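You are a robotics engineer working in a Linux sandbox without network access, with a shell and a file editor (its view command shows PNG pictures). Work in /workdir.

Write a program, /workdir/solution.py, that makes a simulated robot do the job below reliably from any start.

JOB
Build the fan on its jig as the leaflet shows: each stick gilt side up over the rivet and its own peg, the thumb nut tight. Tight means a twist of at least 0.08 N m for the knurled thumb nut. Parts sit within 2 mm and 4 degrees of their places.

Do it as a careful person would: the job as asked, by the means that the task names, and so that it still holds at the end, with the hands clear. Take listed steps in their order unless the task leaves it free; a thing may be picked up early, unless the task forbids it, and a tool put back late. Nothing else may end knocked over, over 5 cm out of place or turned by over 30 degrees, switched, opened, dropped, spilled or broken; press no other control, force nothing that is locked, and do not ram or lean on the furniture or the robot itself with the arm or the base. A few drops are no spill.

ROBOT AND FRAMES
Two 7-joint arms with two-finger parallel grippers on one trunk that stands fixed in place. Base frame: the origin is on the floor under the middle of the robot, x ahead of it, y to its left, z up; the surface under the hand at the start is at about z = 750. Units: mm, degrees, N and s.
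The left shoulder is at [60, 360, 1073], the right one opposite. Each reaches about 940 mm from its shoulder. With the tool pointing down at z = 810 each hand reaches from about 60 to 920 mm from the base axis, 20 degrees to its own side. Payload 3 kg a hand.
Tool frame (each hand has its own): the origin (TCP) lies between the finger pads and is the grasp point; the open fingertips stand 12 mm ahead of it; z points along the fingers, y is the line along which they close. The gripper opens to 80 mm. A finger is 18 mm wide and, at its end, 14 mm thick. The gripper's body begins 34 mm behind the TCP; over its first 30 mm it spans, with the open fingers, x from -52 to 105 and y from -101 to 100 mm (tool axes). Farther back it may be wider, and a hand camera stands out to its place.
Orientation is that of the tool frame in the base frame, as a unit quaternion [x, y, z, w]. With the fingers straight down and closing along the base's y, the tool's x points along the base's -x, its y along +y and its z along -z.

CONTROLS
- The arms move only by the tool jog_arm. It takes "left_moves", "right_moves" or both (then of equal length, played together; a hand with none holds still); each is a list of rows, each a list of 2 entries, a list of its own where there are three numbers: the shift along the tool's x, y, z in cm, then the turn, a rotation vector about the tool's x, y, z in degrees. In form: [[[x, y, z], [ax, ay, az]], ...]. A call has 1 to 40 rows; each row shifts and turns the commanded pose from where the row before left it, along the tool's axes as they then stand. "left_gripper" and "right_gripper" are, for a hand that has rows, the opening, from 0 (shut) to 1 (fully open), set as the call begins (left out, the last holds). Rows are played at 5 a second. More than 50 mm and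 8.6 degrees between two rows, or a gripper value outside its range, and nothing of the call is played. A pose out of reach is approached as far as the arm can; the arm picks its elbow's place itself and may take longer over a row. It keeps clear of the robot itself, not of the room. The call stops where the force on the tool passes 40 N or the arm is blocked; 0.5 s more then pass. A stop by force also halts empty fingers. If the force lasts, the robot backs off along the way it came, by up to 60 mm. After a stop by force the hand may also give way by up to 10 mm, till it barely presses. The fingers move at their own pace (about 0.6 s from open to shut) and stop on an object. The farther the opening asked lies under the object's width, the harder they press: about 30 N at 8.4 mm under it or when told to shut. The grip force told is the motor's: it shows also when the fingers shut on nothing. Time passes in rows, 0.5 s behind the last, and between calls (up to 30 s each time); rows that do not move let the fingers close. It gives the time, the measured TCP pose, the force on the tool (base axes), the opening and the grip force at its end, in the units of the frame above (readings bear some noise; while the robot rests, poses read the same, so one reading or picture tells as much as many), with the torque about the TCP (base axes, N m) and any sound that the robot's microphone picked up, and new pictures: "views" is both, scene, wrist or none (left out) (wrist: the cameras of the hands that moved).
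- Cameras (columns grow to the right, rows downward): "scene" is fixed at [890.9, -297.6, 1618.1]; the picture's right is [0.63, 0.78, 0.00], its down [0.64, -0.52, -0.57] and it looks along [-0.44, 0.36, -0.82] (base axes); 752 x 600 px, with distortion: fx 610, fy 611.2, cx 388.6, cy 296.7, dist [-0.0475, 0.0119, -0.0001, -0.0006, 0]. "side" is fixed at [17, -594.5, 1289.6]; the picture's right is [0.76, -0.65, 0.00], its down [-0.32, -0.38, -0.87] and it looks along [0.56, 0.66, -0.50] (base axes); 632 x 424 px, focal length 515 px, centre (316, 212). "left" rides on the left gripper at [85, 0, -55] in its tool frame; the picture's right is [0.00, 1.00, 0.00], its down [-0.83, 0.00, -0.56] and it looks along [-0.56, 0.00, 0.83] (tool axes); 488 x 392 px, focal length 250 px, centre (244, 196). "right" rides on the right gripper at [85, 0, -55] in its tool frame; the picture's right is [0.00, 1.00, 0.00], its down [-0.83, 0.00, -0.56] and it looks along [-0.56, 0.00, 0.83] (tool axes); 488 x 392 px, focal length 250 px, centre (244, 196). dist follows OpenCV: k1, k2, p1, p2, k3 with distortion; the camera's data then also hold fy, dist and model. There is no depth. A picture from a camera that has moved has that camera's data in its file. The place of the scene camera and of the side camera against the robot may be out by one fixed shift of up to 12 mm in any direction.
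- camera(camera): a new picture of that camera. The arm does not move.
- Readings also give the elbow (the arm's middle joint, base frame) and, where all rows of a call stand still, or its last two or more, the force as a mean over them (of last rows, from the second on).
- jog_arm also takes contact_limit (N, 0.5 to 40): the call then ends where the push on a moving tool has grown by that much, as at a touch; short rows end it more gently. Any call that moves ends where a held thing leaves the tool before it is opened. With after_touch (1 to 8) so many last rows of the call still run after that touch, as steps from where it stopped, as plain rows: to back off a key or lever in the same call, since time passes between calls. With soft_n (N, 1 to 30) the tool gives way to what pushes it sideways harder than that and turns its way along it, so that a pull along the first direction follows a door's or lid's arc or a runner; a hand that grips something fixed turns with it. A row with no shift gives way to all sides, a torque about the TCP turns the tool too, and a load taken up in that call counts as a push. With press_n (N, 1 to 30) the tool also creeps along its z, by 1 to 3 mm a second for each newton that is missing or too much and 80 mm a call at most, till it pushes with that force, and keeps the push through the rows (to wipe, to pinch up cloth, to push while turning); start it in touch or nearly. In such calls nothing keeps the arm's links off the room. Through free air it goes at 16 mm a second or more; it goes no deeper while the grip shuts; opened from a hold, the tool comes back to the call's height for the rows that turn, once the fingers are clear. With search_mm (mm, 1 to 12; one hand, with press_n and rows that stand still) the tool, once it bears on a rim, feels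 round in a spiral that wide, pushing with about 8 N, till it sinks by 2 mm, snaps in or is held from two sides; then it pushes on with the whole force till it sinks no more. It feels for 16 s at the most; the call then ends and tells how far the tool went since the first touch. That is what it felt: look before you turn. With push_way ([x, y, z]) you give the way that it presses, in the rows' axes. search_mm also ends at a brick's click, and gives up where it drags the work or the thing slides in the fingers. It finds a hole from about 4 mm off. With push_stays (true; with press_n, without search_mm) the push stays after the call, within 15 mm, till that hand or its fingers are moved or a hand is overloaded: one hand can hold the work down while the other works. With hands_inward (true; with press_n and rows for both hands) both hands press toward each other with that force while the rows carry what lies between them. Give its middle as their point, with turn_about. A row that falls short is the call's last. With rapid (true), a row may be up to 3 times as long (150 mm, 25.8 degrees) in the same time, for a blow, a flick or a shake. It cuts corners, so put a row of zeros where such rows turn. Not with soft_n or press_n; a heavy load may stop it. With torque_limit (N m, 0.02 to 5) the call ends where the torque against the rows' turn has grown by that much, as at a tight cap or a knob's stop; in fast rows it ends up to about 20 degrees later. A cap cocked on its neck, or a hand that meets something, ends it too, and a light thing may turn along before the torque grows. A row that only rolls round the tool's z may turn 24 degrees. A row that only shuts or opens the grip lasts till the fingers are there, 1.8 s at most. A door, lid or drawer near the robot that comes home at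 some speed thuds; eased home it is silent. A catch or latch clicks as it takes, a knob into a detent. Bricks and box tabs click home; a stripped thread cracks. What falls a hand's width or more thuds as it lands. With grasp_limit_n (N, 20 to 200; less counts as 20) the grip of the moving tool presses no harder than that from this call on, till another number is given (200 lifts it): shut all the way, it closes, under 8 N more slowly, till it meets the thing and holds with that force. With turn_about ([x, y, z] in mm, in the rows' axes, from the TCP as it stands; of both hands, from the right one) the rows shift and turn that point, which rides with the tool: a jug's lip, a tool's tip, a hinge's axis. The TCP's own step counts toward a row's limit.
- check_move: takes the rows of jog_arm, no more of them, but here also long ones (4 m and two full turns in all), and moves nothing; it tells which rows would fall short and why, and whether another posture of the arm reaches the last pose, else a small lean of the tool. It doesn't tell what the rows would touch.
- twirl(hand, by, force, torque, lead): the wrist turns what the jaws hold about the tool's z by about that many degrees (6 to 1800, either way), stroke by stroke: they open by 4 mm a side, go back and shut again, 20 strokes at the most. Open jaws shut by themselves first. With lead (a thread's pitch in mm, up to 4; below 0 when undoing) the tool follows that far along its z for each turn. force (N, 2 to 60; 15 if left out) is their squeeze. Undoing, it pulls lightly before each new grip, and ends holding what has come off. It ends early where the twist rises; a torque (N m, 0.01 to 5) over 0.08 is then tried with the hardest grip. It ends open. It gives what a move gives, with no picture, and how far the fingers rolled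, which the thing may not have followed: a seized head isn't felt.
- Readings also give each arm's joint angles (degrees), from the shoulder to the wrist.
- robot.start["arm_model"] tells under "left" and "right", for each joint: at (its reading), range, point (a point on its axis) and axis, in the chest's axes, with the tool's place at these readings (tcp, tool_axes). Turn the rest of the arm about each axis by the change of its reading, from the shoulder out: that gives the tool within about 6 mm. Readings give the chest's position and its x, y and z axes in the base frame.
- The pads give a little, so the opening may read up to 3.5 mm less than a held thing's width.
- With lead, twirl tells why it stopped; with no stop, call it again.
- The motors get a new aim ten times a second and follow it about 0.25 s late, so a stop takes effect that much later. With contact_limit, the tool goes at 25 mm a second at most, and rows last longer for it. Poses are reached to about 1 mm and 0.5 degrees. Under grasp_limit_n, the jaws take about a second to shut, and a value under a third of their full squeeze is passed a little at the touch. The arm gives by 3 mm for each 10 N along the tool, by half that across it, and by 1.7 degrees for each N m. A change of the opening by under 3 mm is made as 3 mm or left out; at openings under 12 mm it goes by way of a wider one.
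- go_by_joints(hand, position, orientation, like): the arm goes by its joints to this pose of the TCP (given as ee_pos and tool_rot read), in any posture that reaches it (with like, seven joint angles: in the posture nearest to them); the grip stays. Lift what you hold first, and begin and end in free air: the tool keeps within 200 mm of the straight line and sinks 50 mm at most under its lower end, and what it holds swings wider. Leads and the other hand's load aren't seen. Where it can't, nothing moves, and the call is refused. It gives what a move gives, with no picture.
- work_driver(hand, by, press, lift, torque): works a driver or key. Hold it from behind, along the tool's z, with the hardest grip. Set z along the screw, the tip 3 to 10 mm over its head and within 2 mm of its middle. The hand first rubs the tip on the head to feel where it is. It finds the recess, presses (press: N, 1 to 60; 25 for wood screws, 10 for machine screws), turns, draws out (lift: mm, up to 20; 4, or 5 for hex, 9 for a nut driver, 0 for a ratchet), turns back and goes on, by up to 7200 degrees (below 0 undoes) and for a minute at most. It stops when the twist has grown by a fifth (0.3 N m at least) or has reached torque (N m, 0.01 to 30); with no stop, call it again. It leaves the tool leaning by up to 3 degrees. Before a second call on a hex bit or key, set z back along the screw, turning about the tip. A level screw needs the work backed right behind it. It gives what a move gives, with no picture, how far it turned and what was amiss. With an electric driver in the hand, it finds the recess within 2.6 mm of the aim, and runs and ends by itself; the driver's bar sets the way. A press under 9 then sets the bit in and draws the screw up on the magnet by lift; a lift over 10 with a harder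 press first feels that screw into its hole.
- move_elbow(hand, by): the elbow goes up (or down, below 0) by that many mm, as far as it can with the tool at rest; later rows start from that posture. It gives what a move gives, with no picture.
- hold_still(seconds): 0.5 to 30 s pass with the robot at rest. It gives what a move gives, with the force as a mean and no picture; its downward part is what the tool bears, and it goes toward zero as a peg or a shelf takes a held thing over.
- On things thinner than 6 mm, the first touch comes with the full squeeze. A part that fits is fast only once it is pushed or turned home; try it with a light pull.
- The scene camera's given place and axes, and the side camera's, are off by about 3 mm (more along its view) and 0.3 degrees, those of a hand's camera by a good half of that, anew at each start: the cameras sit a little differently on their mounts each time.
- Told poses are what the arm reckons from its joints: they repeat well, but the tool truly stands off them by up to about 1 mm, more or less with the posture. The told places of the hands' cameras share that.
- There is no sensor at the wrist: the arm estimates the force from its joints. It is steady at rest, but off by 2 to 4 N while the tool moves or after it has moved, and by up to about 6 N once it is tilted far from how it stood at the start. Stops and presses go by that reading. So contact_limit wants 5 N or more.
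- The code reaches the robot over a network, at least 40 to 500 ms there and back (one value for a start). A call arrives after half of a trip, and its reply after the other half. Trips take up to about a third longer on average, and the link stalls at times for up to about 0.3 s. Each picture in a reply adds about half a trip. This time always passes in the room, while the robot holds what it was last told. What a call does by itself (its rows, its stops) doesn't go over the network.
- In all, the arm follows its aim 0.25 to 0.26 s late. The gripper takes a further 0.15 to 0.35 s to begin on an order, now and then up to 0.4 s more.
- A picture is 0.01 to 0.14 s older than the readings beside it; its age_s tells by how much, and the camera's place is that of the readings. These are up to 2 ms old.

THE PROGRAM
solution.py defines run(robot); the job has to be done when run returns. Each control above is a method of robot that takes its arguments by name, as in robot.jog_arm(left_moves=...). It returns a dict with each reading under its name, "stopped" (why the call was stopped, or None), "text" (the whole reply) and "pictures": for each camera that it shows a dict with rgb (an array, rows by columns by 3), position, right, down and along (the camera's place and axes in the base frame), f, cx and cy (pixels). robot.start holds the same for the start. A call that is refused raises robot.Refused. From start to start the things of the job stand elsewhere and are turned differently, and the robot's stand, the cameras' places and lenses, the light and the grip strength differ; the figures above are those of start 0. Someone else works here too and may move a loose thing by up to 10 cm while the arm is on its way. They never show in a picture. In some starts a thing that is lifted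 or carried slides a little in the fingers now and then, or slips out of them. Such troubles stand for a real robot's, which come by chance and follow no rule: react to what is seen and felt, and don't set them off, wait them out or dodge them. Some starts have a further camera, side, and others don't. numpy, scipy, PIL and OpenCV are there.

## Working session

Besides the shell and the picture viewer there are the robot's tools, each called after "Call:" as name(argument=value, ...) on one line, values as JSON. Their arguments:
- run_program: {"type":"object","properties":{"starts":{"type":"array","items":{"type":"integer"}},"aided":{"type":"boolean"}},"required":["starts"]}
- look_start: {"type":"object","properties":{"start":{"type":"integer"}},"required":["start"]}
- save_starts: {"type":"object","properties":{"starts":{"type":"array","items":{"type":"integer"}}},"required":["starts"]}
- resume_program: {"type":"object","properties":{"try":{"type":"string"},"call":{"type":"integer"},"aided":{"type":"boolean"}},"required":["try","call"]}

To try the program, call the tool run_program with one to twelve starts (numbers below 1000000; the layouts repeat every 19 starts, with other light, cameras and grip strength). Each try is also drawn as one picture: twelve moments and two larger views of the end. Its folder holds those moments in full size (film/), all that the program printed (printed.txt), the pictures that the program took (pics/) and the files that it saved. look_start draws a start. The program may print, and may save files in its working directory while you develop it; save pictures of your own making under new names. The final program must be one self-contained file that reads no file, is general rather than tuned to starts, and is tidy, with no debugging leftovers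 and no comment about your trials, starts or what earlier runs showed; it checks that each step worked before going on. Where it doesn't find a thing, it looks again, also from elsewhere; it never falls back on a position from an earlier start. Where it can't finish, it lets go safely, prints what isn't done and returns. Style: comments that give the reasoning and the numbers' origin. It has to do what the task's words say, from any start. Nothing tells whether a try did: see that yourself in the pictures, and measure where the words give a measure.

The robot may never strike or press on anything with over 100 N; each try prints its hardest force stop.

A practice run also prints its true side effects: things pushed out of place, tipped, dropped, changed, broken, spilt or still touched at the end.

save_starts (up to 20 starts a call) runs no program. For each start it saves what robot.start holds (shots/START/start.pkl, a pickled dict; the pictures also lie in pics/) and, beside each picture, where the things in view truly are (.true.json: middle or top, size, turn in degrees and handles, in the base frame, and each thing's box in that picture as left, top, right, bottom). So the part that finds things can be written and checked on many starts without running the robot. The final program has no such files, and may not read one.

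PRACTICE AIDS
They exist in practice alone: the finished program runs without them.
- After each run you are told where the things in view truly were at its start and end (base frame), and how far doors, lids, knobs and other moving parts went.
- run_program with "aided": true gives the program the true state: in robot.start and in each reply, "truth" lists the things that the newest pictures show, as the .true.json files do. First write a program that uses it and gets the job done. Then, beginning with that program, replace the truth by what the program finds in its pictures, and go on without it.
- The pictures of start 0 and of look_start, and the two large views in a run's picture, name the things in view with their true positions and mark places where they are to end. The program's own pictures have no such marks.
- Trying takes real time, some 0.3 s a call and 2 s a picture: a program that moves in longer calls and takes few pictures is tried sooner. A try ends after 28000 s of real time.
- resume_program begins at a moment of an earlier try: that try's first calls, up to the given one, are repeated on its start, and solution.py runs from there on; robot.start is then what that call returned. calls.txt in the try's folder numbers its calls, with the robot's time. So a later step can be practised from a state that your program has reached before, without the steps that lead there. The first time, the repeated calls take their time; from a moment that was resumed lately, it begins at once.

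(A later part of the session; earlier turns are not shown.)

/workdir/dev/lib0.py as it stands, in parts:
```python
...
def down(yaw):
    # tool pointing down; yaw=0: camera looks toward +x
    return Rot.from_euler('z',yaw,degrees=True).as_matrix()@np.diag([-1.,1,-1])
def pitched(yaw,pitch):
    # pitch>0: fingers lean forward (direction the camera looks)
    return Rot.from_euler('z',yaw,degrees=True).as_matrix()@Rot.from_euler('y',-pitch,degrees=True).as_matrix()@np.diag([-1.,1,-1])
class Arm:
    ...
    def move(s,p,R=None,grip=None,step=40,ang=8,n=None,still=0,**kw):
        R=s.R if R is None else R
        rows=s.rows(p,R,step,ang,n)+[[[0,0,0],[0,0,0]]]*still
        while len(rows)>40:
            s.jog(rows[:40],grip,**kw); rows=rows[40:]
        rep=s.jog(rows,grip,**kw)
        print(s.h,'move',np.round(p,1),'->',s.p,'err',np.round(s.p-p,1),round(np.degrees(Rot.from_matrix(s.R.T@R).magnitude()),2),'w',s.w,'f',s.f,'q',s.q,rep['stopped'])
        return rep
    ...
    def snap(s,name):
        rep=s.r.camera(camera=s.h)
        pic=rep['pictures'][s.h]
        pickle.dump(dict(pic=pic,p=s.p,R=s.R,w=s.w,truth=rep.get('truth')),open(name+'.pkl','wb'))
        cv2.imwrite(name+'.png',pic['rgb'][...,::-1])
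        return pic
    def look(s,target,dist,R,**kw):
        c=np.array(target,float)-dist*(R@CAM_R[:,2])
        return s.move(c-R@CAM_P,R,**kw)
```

Call:
run_program(starts=[0], aided=true)

```text
start 0: the program ran to its end; ended at 38 s after 29 calls; force stops 0; side effects: none; picture: runs/002_start0/film.png
truly, at the start (base frame, mm): fan jig middle [493.0, 100.0, 780.0], turned -90.0 degrees; fan rivet middle [336.0, 104.0, 775.0], turned -54.0 degrees; fan guard stick middle [373.0, 397.0, 770.0], turned 90.0 degrees; red fan stick middle [538.0, -196.0, 770.0], turned -90.0 degrees; orange fan stick middle [503.0, 397.0, 770.0], turned 90.0 degrees; yellow fan stick middle [343.0, -196.0, 770.0], turned -90.0 degrees; green fan stick middle [603.0, -196.0, 770.0], turned -90.0 degrees; teal fan stick middle [438.0, 397.0, 770.0], turned 90.0 degrees; blue fan stick middle [408.0, -196.0, 770.0], turned -90.0 degrees; purple fan stick middle [568.0, 397.0, 770.0], turned 90.0 degrees; fan guard stick middle [473.0, -196.0, 770.0], turned -90.0 degrees; knurled thumb nut middle [326.0, 275.0, 766.0], turned 4.0 degrees; fan leaflet middle [766.0, 92.0, 883.0], turned -89.0 degrees; fan kit board middle [468.0, 100.0, 759.0], turned -90.0 degrees
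truly, at the end (base frame, mm): fan jig middle [493.0, 100.0, 780.0], turned -90.0 degrees; fan rivet middle [336.0, 104.0, 775.0], turned -54.0 degrees; fan guard stick middle [373.0, 397.0, 770.0], turned 90.0 degrees; red fan stick middle [538.0, -196.0, 770.0], turned -90.0 degrees; orange fan stick middle [503.0, 397.0, 770.0], turned 90.0 degrees; yellow fan stick middle [343.0, -196.0, 770.0], turned -90.0 degrees; green fan stick middle [603.0, -196.0, 770.0], turned -90.0 degrees; teal fan stick middle [438.0, 397.0, 770.0], turned 90.0 degrees; blue fan stick middle [408.0, -196.0, 770.0], turned -90.0 degrees; purple fan stick middle [568.0, 397.0, 770.0], turned 90.0 degrees; fan guard stick middle [473.0, -196.0, 770.0], turned -90.0 degrees; knurled thumb nut middle [326.0, 275.0, 766.0], turned 4.0 degrees; fan kit board middle [468.0, 100.0, 759.0], turned -90.0 degrees; fan leaflet middle [766.0, 92.0, 883.0], turned -89.0 degrees
ight move [ 450 -330 1080] -> [ 449.3 -329.9 1080. ] err [-0.7  0.1  0. ] 0.16 w 80.1 f [0.5 1.6 0.9] q [5.3, -28.2, -0.9, 145.6, -0.4, 62.4, 4.8] None
left move [ 520  200 1080] -> [ 519.7  200.4 1079.7] err [-0.3  0.4 -0.3] 0.16 w 80.1 f [1.  0.  0.6] q [9.4, -11.0, 9.4, 129.6, 1.9, 61.0, 17.7] None
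left move [ 586.4   92.  1011.6] -> [ 586.3   91.3 1012.6] err [-0.1 -0.7  1. ] 0.41 w 80.1 f [0.7 0.2 0.7] q [10.8, 3.7, 16.5, 130.9, -34.2, 24.4, 55.8] None
left move [ 757.1  232.  1034.6] -> [ 757.8  231.8 1033.7] err [ 0.7 -0.2 -0.9] 0.27 w 80.1 f [ 0.8 -0.9  0.6] q [-2.1, 19.7, 13.4, 107.8, -19.5, 26.6, 24.7] None
left move [ 757.1  137.  1034.6] -> [ 757.3  136.7 1034.9] err [ 0.2 -0.3  0.3] 0.43 w 80.1 f [ 0.9  1.4 -0.5] q [7.7, 23.4, 11.7, 101.3, -25.1, 30.7, 36.4] None
left move [ 757.1   47.  1034.6] -> [ 756.3   47.5 1034.3] err [-0.8  0.5 -0.3] 0.38 w 80.1 f [ 0.3  1.3 -0.7] q [16.6, 29.5, 10.7, 91.0, -28.7, 37.4, 44.4] None
left move [ 757.1  -48.  1034.6] -> [ 757.2  -47.8 1035.2] err [0.1 0.2 0.6] 0.43 w 80.1 f [ 0.8  1.1 -0.3] q [25.2, 39.1, 10.3, 74.6, -29.7, 46.2, 48.9] None
left move [721.9 232.  968.4] -> [724.3 232.  966. ] err [ 2.4  0.  -2.4] 0.65 w 80.1 f [ 0.8 -0.2  0.5] q [-0.7, 20.7, 10.7, 117.1, -26.4, 16.2, 31.6] None
left move [721.9 137.  968.4] -> [722.4 136.  968.7] err [ 0.5 -1.   0.3] 0.37 w 80.1 f [0.6 0.7 0.1] q [11.1, 23.6, 7.5, 110.7, -31.8, 21.5, 44.5] None
left move [721.9  47.  968.4] -> [721.7  47.6 968.3] err [-0.2  0.6 -0.1] 0.52 w 80.1 f [0.9 0.6 0.7] q [19.0, 29.0, 7.6, 101.2, -32.5, 28.3, 51.0] None
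left move [721.9 -48.  968.4] -> [721.6 -48.1 969.4] err [-0.3 -0.1  1. ] 0.17 w 80.1 f [ 0.5 -0.5 -0.6] q [25.7, 37.2, 9.4, 87.2, -34.9, 36.5, 56.8] None
left move [696.1 232.  919.8] -> [696.9 231.7 919.6] err [ 0.8 -0.3 -0.2] 0.29 w 80.1 f [ 1.2 -0.4  0.4] q [3.4, 22.2, 5.2, 122.3, -34.9, 9.3, 40.8] None
left move [696.1 137.  919.8] -> [696.4 137.2 918.5] err [ 0.3  0.2 -1.3] 0.42 w 80.1 f [ 0.9  1.6 -0.9] q [15.9, 25.4, 1.7, 115.8, -38.3, 14.9, 52.5] None
left move [696.1  47.  919.8] -> [696.3  46.4 920.8] err [ 0.2 -0.6  1. ] 0.26 w 80.1 f [ 0.3 -0.4  0.5] q [21.4, 30.1, 4.8, 106.7, -38.9, 22.1, 58.6] None
left move [696.1 -48.  919.8] -> [695.7 -47.5 919.3] err [-0.4  0.5 -0.5] 0.29 w 80.1 f [0.4 1.2 0. ] q [29.4, 37.6, 5.0, 93.7, -38.2, 30.0, 63.1] None
left move [ 450  200 1000] -> [ 450.6  199.5 1000. ] err [ 0.6 -0.5  0. ] 0.43 w 80.1 f [ 1.7 -1.5 -0.1] q [10.6, -16.5, 11.7, 147.7, 4.7, 48.4, 18.8] None
```

```bash
cd /workdir; ls runs/002_start0 | head -50; head -c 1500 runs/002_start0/printed.txt; python3 -c "
import cv2,numpy as np
d='runs/002_start0/'
r=lambda n:cv2.imread(d+n+'.png')[::-1,::-1]
cv2.imwrite('/tmp/a.png',cv2.resize(r('x_all'),None,fx=3,fy=3,interpolation=cv2.INTER_CUBIC))
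cv2.imwrite('/tmp/m.png',np.vstack([np.hstack([r(f'x_l{i*4+j}') for j in range(4)]) for i in range(3)]))
"
```

```text
calls.txt
film
film.png
pics
printed.txt
solution.py
x_all.pkl
x_all.png
x_l0.pkl
x_l0.png
x_l1.pkl
x_l1.png
x_l10.pkl
x_l10.png
x_l11.pkl
x_l11.png
x_l2.pkl
x_l2.png
x_l3.pkl
x_l3.png
x_l4.pkl
x_l4.png
x_l5.pkl
x_l5.png
x_l6.pkl
x_l6.png
x_l7.pkl
x_l7.png
x_l8.pkl
x_l8.png
x_l9.pkl
x_l9.png
dict_keys(['stopped', 'text', 'time_s', 'left_ee_pos', 'left_tool_rot', 'left_force', 'left_wrist_torque', 'left_width', 'left_gripper_force', 'left_joint angles', 'left_elbow', 'right_ee_pos', 'right_tool_rot', 'right_force', 'right_wrist_torque', 'right_width', 'right_gripper_force', 'right_joint angles', 'right_elbow', 'chest position', 'chest axes', 'truth', 'pictures', 'arm_model'])
[{'name': 'fan jig', 'centre': [493.0, 100.0, 780.0], 'size': [330.0, 210.0, 42.0], 'yaw': -90.0, 'tilt': 0, 'foot_top_z': [759.0, 801.0]}, {'name': 'fan rivet', 'centre': [336.0, 104.0, 775.0], 'size': [14.0, 14.0, 32.0], 'yaw': -54.0, 'tilt': 0, 'foot_top_z': [759.0, 791.0]}, {'name': 'fan guard stick', 'centre': [373.0, 397.0, 770.0], 'size': [187.0, 46.0, 2.0], 'yaw': 90.0, 'tilt': 0, 'foot_top_z': [769.0, 771.0]}, {'name': 'red fan stick', 'centre': [538.0, -196.0, 770.0], 'size': [187.0, 46.0, 2.0], 'yaw': -90.0, 'tilt': 0, 'foot_top_z': [769.0, 771.0]}, {'name': 'orange fan stick', 'centre': [503.0, 397.0, 770.0], 'size': [187.0, 46.0, 2.0], 'yaw': 90.0, 'tilt': 0, 'foot_top_z': [769.0, 771.0]}, {'name': 'yellow fan stick', 'centre': [343.0, -196.0, 770.0], 'size': [187.0, 46.0, 2.0], 'yaw': -90.0, 'tilt': 0, 'foot_top_z': [769.0, 771.0]}, {'name': 'green fan stick', 'centre': [603.0, -196.0, 770.0], 'size': [187.0, 46.0, 2.0], 'yaw': -90.0, 'tilt': 0, 'foot_top_z': [769.0, 771.0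]}, {'name': 'teal fan stick', 'centre': [438.0, 397.0, 770.0], 'size': [187.0, 46.0, 2.0], 'yaw': 90.0, 'ti
```

View /tmp/a.png

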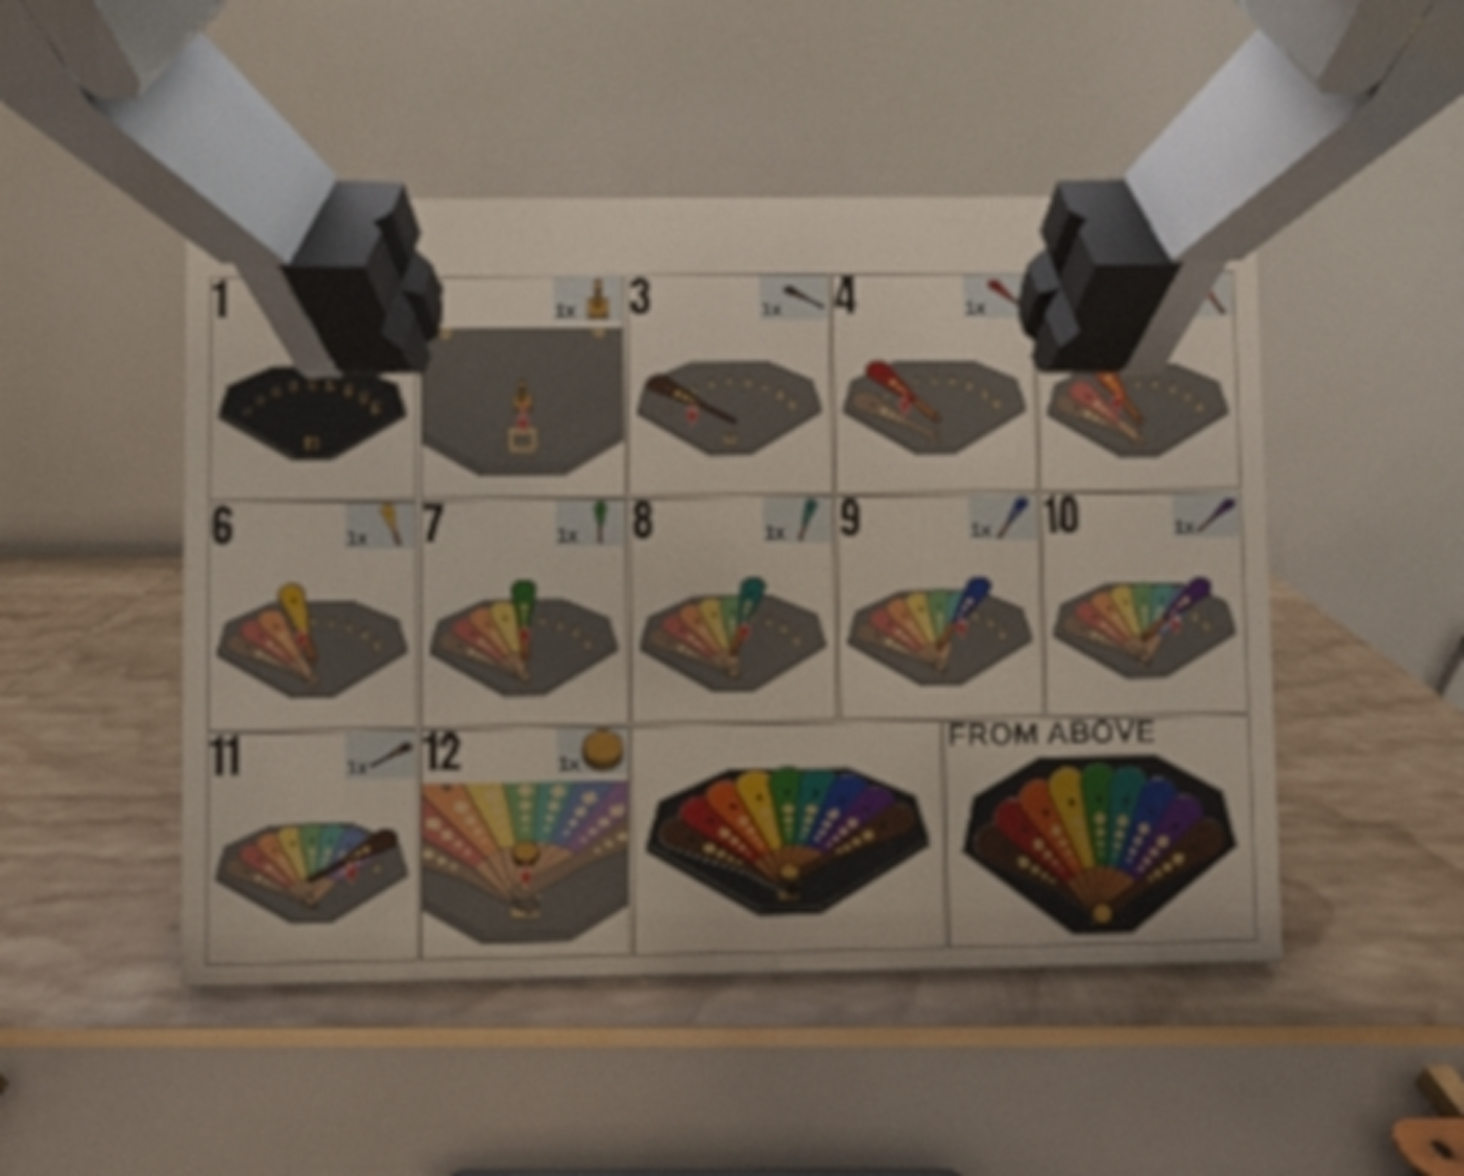

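View /tmp/m.png

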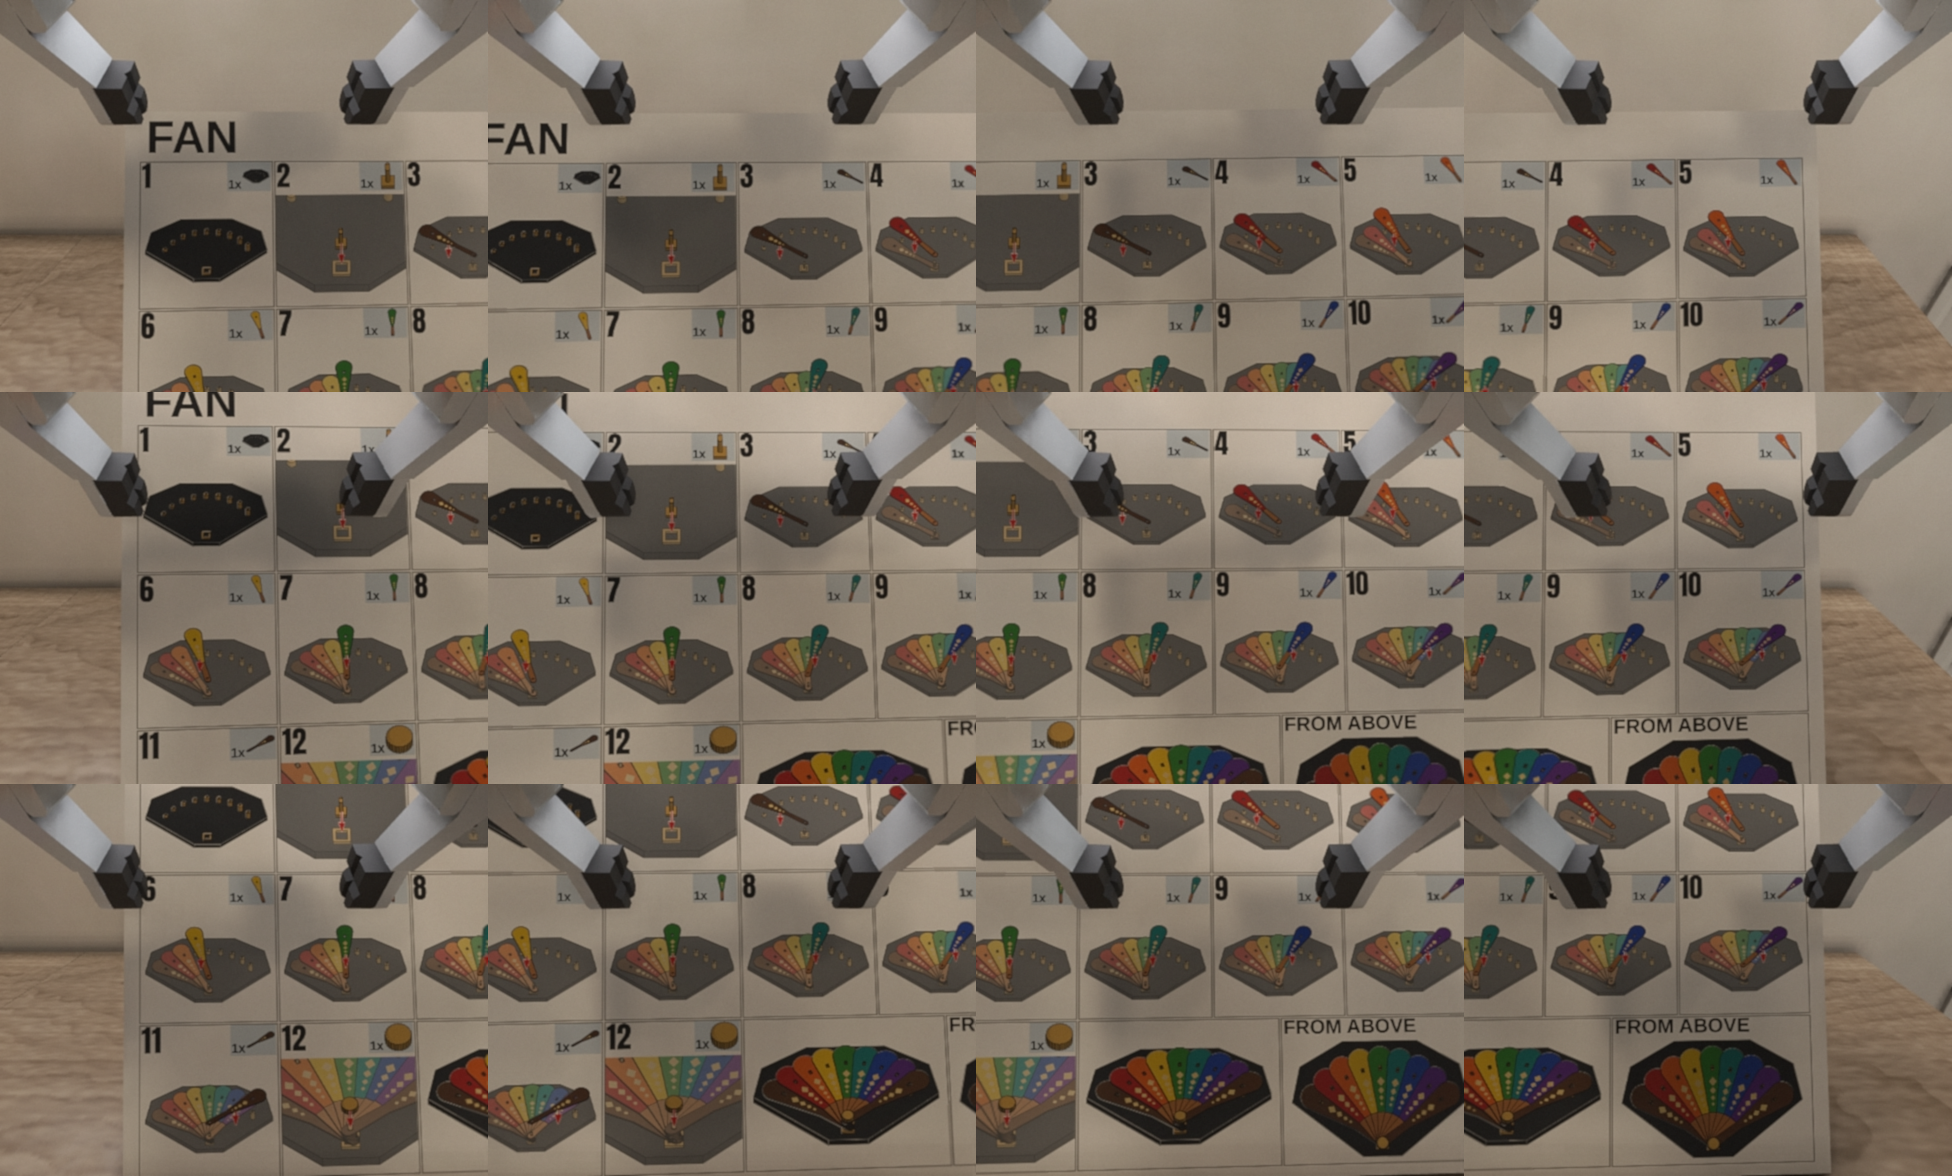

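```bash
cd /workdir && cat > dev/e2.py <<'EOF'
def run(robot):
    L=Arm(robot,'left');Rr=Arm(robot,'right')
    L.move([450,420,1080])
    A=Rr
    A.move([480,-100,1000])
    # camera straight down: pitch -34
    R=pitched(0,-34.2)
    A.look([480,100,772],260,R);A.snap('j_all')
    A.look([420,100,772],130,R);A.snap('j_sock')
    A.look([540,100,772],140,R);A.snap('j_pegs')
    A.look([520,30,772],140,R);A.snap('j_pegsr')
    A.look([520,170,772],140,R);A.snap('j_pegsl')
    R=down(0)
    A.move([400,104,900],R)
    A.move([336,104,815],R);A.snap('riv0')
    A.move([330,104,790],R);A.snap('riv1')
    A.move([336,104,830],R)
    A.move([415,100,830],R)
    A.move([415,100,795],R);A.snap('sock0')
    A.move([415,100,830],R)
    A.move([550,100,830],R);A.snap('peg0')
    A.move([540,100,815],R);A.snap('peg1')
    A.move([450,-196,900],R)
    R=pitched(0,-34.2)
    A.look([473,-196,771],140,R);A.snap('st0')
    A.look([408,-196,771],140,R);A.snap('st1')
    A.look([473,-196,771],250,R);A.snap('st2')
    A.move([450,-250,1000],down(0))
    A=L
    A.move([326,275,900],down(0))
    A.move([326,275,790]);A.snap('nut0')
    A.move([316,275,775]);A.snap('nut1')
    A.move([326,275,900])
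    A.look([326,275,773],120,pitched(0,-34.2));A.snap('nut2')
    A.move([326,275,900],down(0))
EOF
cat dev/lib0.py dev/e2.py > solution.py
```

```text
(no output)
```

Call:
run_program(starts=[0])

```text
start 0: the program ran to its end; ended at 67 s after 43 calls; force stops 0; side effects: none; picture: runs/003_start0/film.png
truly, at the start (base frame, mm): fan jig middle [493.0, 100.0, 780.0], turned -90.0 degrees; fan rivet middle [336.0, 104.0, 775.0], turned -54.0 degrees; fan guard stick middle [373.0, 397.0, 770.0], turned 90.0 degrees; red fan stick middle [538.0, -196.0, 770.0], turned -90.0 degrees; orange fan stick middle [503.0, 397.0, 770.0], turned 90.0 degrees; yellow fan stick middle [343.0, -196.0, 770.0], turned -90.0 degrees; green fan stick middle [603.0, -196.0, 770.0], turned -90.0 degrees; teal fan stick middle [438.0, 397.0, 770.0], turned 90.0 degrees; blue fan stick middle [408.0, -196.0, 770.0], turned -90.0 degrees; purple fan stick middle [568.0, 397.0, 770.0], turned 90.0 degrees; fan guard stick middle [473.0, -196.0, 770.0], turned -90.0 degrees; knurled thumb nut middle [326.0, 275.0, 766.0], turned 4.0 degrees; fan leaflet middle [766.0, 92.0, 883.0], turned -89.0 degrees; fan kit board middle [468.0, 100.0, 759.0], turned -90.0 degrees
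truly, at the end (base frame, mm): fan jig middle [493.0, 100.0, 780.0], turned -90.0 degrees; fan rivet middle [336.0, 104.0, 775.0], turned -54.0 degrees; fan guard stick middle [373.0, 396.0, 770.0], turned 90.0 degrees; red fan stick middle [538.0, -197.0, 770.0], turned -90.0 degrees; orange fan stick middle [503.0, 396.0, 770.0], turned 90.0 degrees; yellow fan stick middle [343.0, -197.0, 770.0], turned -90.0 degrees; green fan stick middle [603.0, -197.0, 770.0], turned -90.0 degrees; teal fan stick middle [438.0, 396.0, 770.0], turned 90.0 degrees; blue fan stick middle [408.0, -197.0, 770.0], turned -90.0 degrees; purple fan stick middle [568.0, 396.0, 770.0], turned 90.0 degrees; fan guard stick middle [473.0, -197.0, 770.0], turned -90.0 degrees; knurled thumb nut middle [314.0, 211.0, 766.0], turned 13.0 degrees; fan kit board middle [468.0, 100.0, 759.0], turned -90.0 degrees
40.4, 23.4, 17.8, 128.8, -13.8, 29.7, 69.1] None
right move [415 100 830] -> [414.2 100.5 830.4] err [-0.8  0.5  0.4] 0.36 w 80.1 f [1.3 0.8 1.6] q [36.3, 28.2, 15.8, 120.0, -13.8, 33.7, 62.0] None
right move [415 100 795] -> [415.3 100.4 795.8] err [0.3 0.4 0.8] 0.62 w 80.1 f [0.8 0.5 0.6] q [37.1, 32.6, 14.3, 119.5, -15.5, 29.1, 62.5] None
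right move [415 100 830] -> [415.6  99.7 829.1] err [ 0.6 -0.3 -0.9] 0.28 w 80.1 f [ 1.1  0.  -0.4] q [36.1, 28.3, 15.8, 120.1, -13.4, 33.2, 61.5] None
right move [550 100 830] -> [550.2 100.6 830.3] err [0.2 0.6 0.3] 0.36 w 80.1 f [1.8 0.7 1. ] q [31.5, 40.5, 13.2, 97.5, -12.8, 43.8, 51.1] None
right move [540 100 815] -> [539.8  99.3 814.9] err [-0.2 -0.7 -0.1] 0.41 w 80.1 f [2.6 0.6 1.4] q [31.7, 40.9, 13.2, 99.7, -13.0, 41.1, 51.3] None
right move [ 450 -196  900] -> [ 450.1 -195.4  899.3] err [ 0.1  0.6 -0.7] 0.16 w 80.1 f [0.6 0.8 0.4] q [10.8, -2.9, 12.3, 151.8, 1.0, 31.1, 22.2] None
right move [ 512.4 -196.   817.7] -> [ 511.9 -195.9  818.3] err [-0.5  0.1  0.6] 0.29 w 80.1 f [ 0.9 -0.1  1.3] q [7.5, 30.3, 9.5, 115.1, 4.9, 67.6, 13.9] None
right move [ 447.4 -196.   817.7] -> [ 447.2 -196.7  817.6] err [-0.2 -0.7 -0.1] 0.26 w 80.1 f [1.4 1.7 0.1] q [7.6, 22.9, 11.0, 128.5, 7.3, 61.6, 13.6] None
right move [ 512.4 -196.   927.7] -> [ 511.9 -195.5  928.4] err [-0.5  0.5  0.7] 0.27 w 80.1 f [ 1.6  0.5 -0.7] q [6.5, 18.9, 10.4, 113.9, 6.5, 80.4, 14.2] None
right move [ 450 -250 1000] -> [ 450.1 -249.3  999.2] err [ 0.1  0.7 -0.8] 0.5 w 80.1 f [ 1.2  1.4 -0.1] q [6.1, -19.4, 10.0, 150.6, 3.8, 48.4, 13.1] None
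left move [326 275 900] -> [325.2 275.7 899.1] err [-0.8  0.7 -0.9] 0.11 w 80.1 f [ 1.  -0.4 -0.3] q [-24.5, -43.1, 58.1, 173.7, 52.9, 46.6, -17.2] None
left move [326 275 790] -> [325.8 274.6 790.7] err [-0.2 -0.4  0.7] 0.2 w 80.1 f [-0.7 -1.2 -0.8] q [-107.3, -9.0, 142.3, 169.8, 61.7, 6.3, -26.3] None
left move [316 275 775] -> [316.3 275.5 774.5] err [ 0.3  0.5 -0.5] 0.11 w 80.1 f [ 1.3 -0.7 -0.2] q [-110.7, -14.6, 149.7, 166.3, 83.0, 7.3, -43.3] None
left move [326 275 900] -> [324.9 274.4 900.3] err [-1.1 -0.6  0.3] 0.0 w 80.1 f [-0.3 -0.7 -1.2] q [-33.5, -55.9, 69.3, 172.0, 64.7, 59.0, -24.9] None
left move [365.4 275.  799.7] -> [365.3 275.3 800.2] err [-0.1  0.3  0.5] 0.35 w 80.1 f [ 0.7 -0.8  1. ] q [-93.9, -42.3, 113.0, 143.5, 48.0, 70.9, -25.1] None
left move [326 275 900] -> [327.  275.9 899.5] err [ 1.   0.9 -0.5] 0.67 w 80.1 f [ 0.4 -0.5 -1. ] q [-31.6, -51.7, 66.9, 172.5, 62.3, 54.6, -23.2] None
```

```bash
cd /workdir; cat runs/003_start0/printed.txt | head -14; cat > dev/mont.py <<'EOF'
import cv2,numpy as np,sys
def mont(files,cols,scale=1,out='/tmp/m.png',flip=False,crop=None):
    ims=[]
    for f in files:
        im=cv2.imread(f)
        if im is None: print('missing',f); continue
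        if crop: im=im[crop[1]:crop[3],crop[0]:crop[2]]
        if flip: im=im[::-1,::-1]
        im=cv2.resize(im,None,fx=scale,fy=scale,interpolation=cv2.INTER_CUBIC)
        cv2.putText(im,f.split('/')[-1][:-4],(4,16),0,0.55,(0,255,255),1); ims.append(im)
    h=max(i.shape[0] for i in ims);w=max(i.shape[1] for i in ims)
    ims=[cv2.copyMakeBorder(i,0,h-i.shape[0],0,w-i.shape[1],0) for i in ims]
    while len(ims)%cols: ims.append(np.zeros_like(ims[0]))
    cv2.imwrite(out,np.vstack([np.hstack(ims[i:i+cols]) for i in range(0,len(ims),cols)]))
if __name__=='__main__':
    d=sys.argv[1];cols=int(sys.argv[2]);sc=float(sys.argv[3])
    mont([f'{d}/{n}.png' for n in sys.argv[4:]],cols,sc)
EOF
python3 dev/mont.py runs/003_start0 2 2 j_all j_sock j_pegs j_pegsr; cp /tmp/m.png /tmp/a.png;  python3 dev/mont.py runs/003_start0 2 2 riv0 riv1 sock0 peg1
```

```text
left move [ 450  420 1080] -> [ 451.1  419.4 1080.3] err [ 1.1 -0.6  0.3] 0.11 w 80.1 f [-0.9 -0.2  0. ] q [-3.1, -27.3, -5.1, 144.8, -2.6, 62.5, -6.4] None
right move [ 480 -100 1000] -> [ 479.3 -100.3 1000.3] err [-0.7 -0.3  0.3] 0.2 w 80.1 f [0.5 0.1 0.5] q [16.7, -4.2, 15.1, 134.6, 1.3, 49.5, 31.0] None
right move [519.4 100.  938.7] -> [519.3 101.  938.5] err [-0.1  1.  -0.2] 0.37 w 80.1 f [0.9 0.1 0.8] q [25.3, 45.4, 19.7, 72.4, 8.7, 90.2, 40.4] None
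right move [459.4 100.  808.7] -> [460.7 100.  809.1] err [1.3 0.  0.4] 0.34 w 80.1 f [ 0.6 -0.3  1.7] q [26.9, 47.6, 19.3, 89.5, 9.1, 70.3, 38.1] None
right move [579.4 100.  818.7] -> [578.8  99.6 818.5] err [-0.6 -0.4 -0.2] 0.32 w 80.1 f [0.1 0.3 0.3] q [28.3, 68.5, 15.9, 47.5, 5.5, 92.7, 37.2] None
right move [559.4  30.  818.7] -> [559.7  30.6 818.8] err [0.3 0.6 0.1] 0.28 w 80.1 f [0.1 0.3 0.7] q [21.5, 52.6, 15.5, 76.7, 6.3, 80.4, 31.8] None
right move [559.4 170.  818.7] -> [558.3 146.5 818.6] err [ -1.1 -23.5  -0.1] 0.44 w 80.1 f [0.9 0.2 0.6] q [34.5, 80.4, 17.2, 25.5, 5.2, 101.2, 41.0] None
right move [400 104 900] -> [400.8 103.3 899.8] err [ 0.8 -0.7 -0.2] 0.53 w 80.1 f [1.3 1.3 0.4] q [34.9, 19.1, 19.0, 121.8, -9.5, 40.2, 60.6] None
right move [336 104 815] -> [335.6 103.5 815.3] err [-0.4 -0.5  0.3] 0.4 w 80.1 f [1.  0.2 1.8] q [41.4, 25.3, 16.6, 128.5, -15.8, 28.1, 70.3] None
right move [330 104 790] -> [329.6 103.2 789.6] err [-0.4 -0.8 -0.4] 0.32 w 80.1 f [1.6 2.  2.3] q [42.5, 28.6, 15.4, 128.5, -17.1, 24.8, 71.5] None
right move [336 104 830] -> [335.8 104.5 830.3] err [-0.2  0.5  0.3] 0.41 w 80.1 f [ 1.7  0.9 -0.9] q [40.4, 23.4, 17.8, 128.8, -13.8, 29.7, 69.1] None
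right move [415 100 830] -> [414.2 100.5 830.4] err [-0.8  0.5  0.4] 0.36 w 80.1 f [1.3 0.8 1.6] q [36.3, 28.2, 15.8, 120.0, -13.8, 33.7, 62.0] None
right move [415 100 795] -> [415.3 100.4 795.8] err [0.3 0.4 0.8] 0.62 w 80.1 f [0.8 0.5 0.6] q [37.1, 32.6, 14.3, 119.5, -15.5, 29.1, 62.5] None
right move [415 100 830] -> [415.6  99.7 829.1] err [ 0.6 -0.3 -0.9] 0.28 w 80.1 f [ 1.1  0.  -0.4] q [36.1, 28.3, 15.8, 120.1, -13.4, 33.2, 61.5] None
```

View /tmp/a.png

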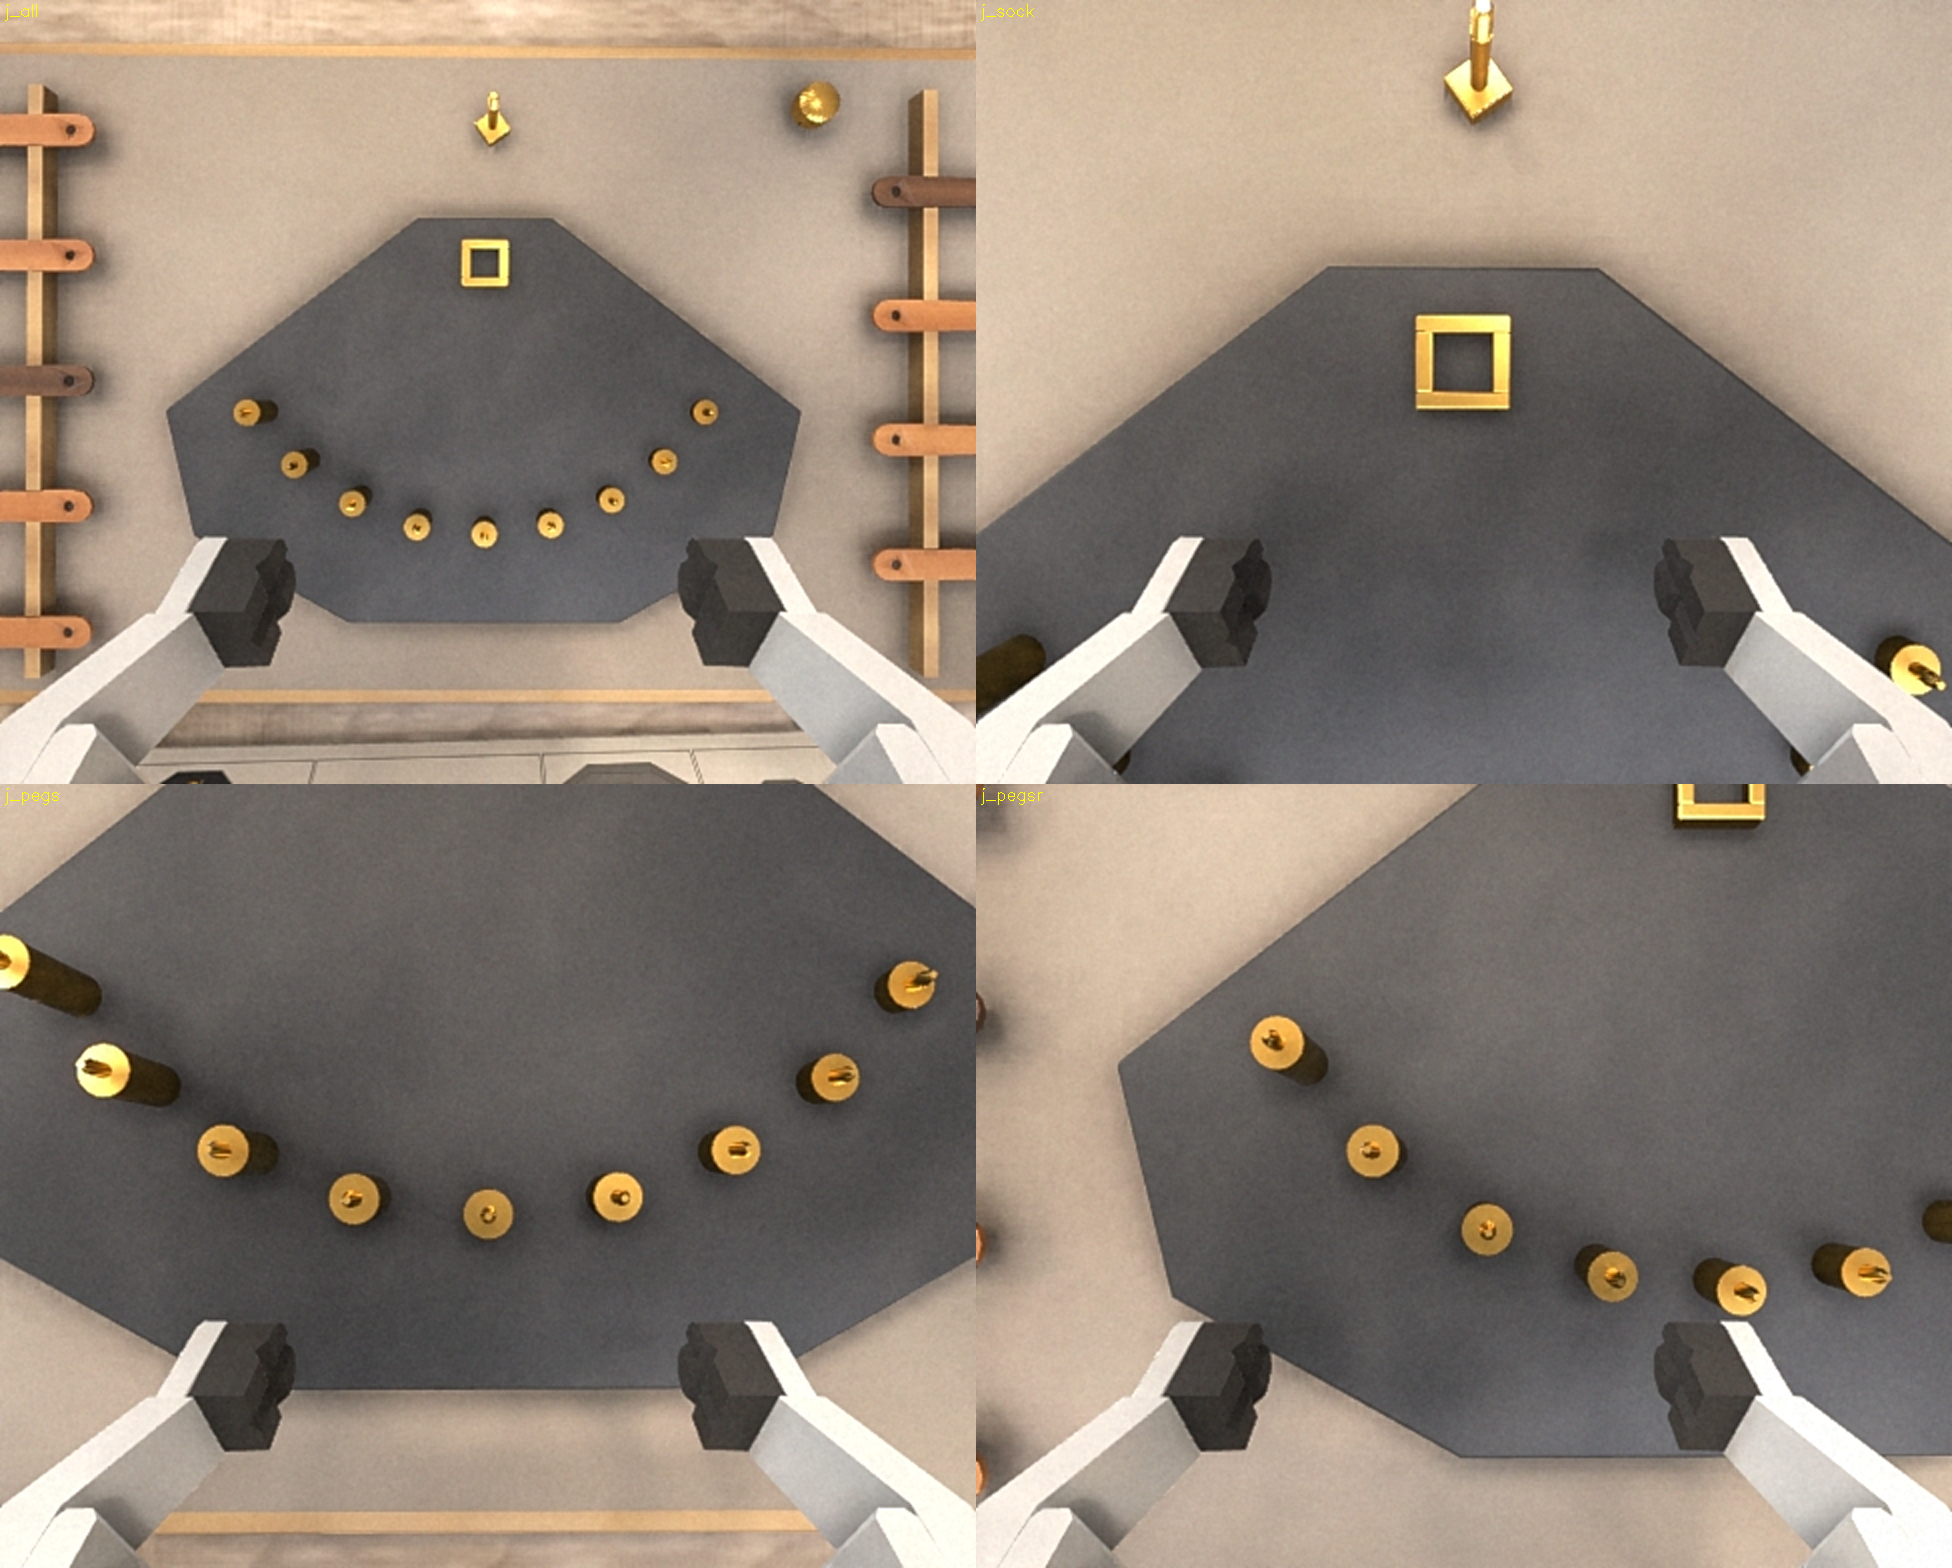

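View /tmp/m.png

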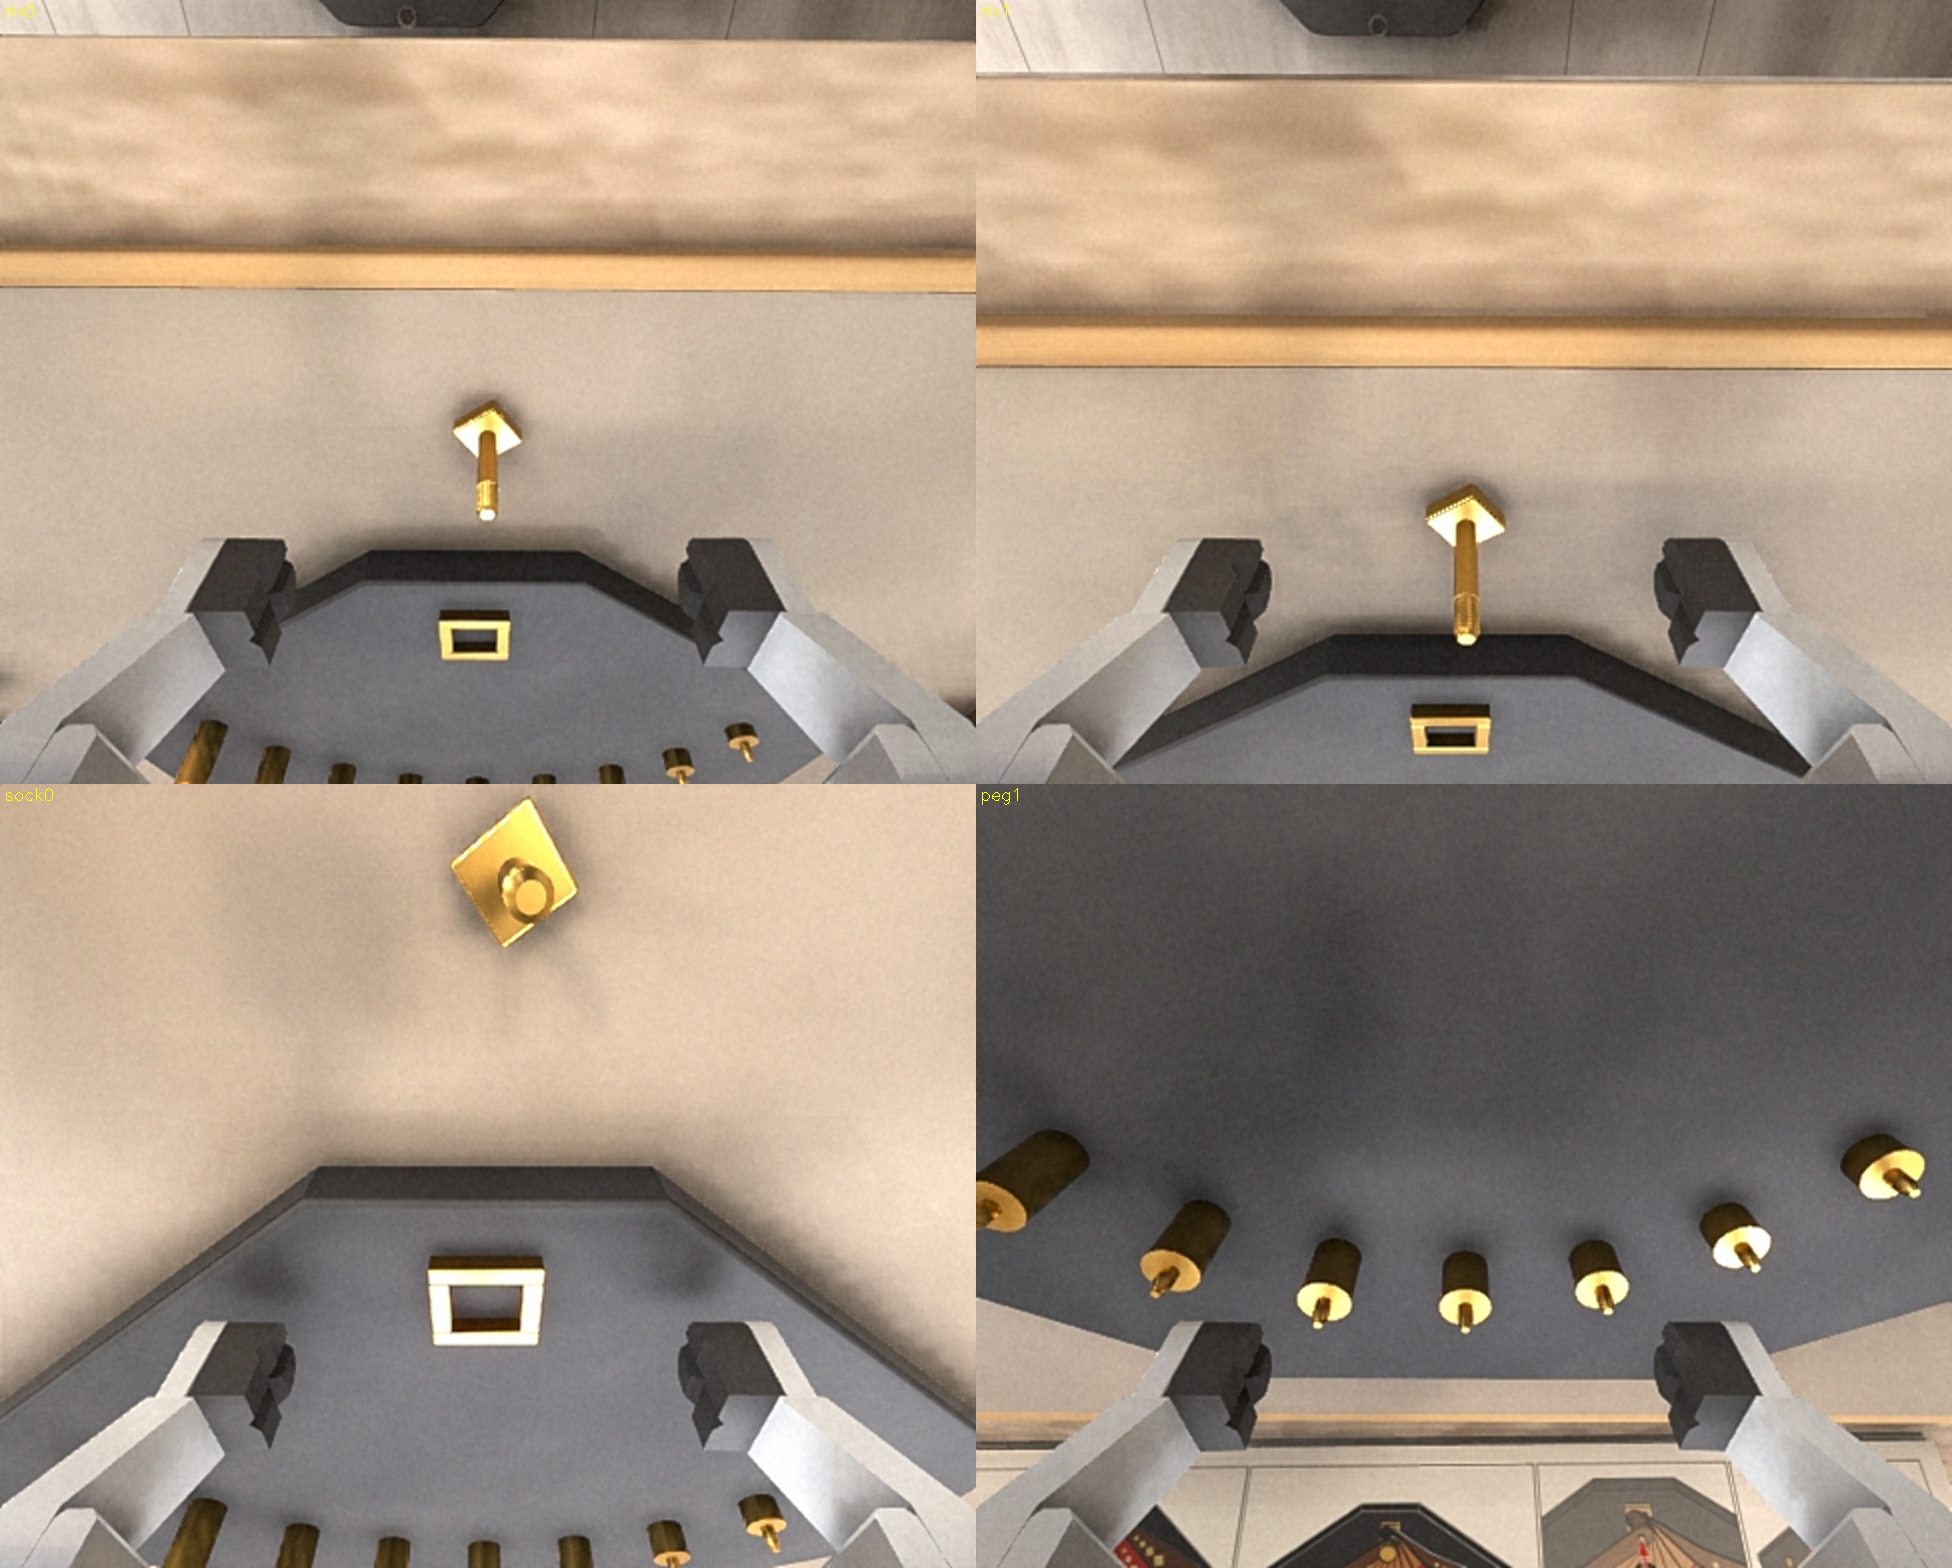

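```bash
cd /workdir; python3 dev/mont.py runs/003_start0 2 2 st0 st1 nut0 nut2; cp /tmp/m.png /tmp/a.png
```

```text
(no output)
```

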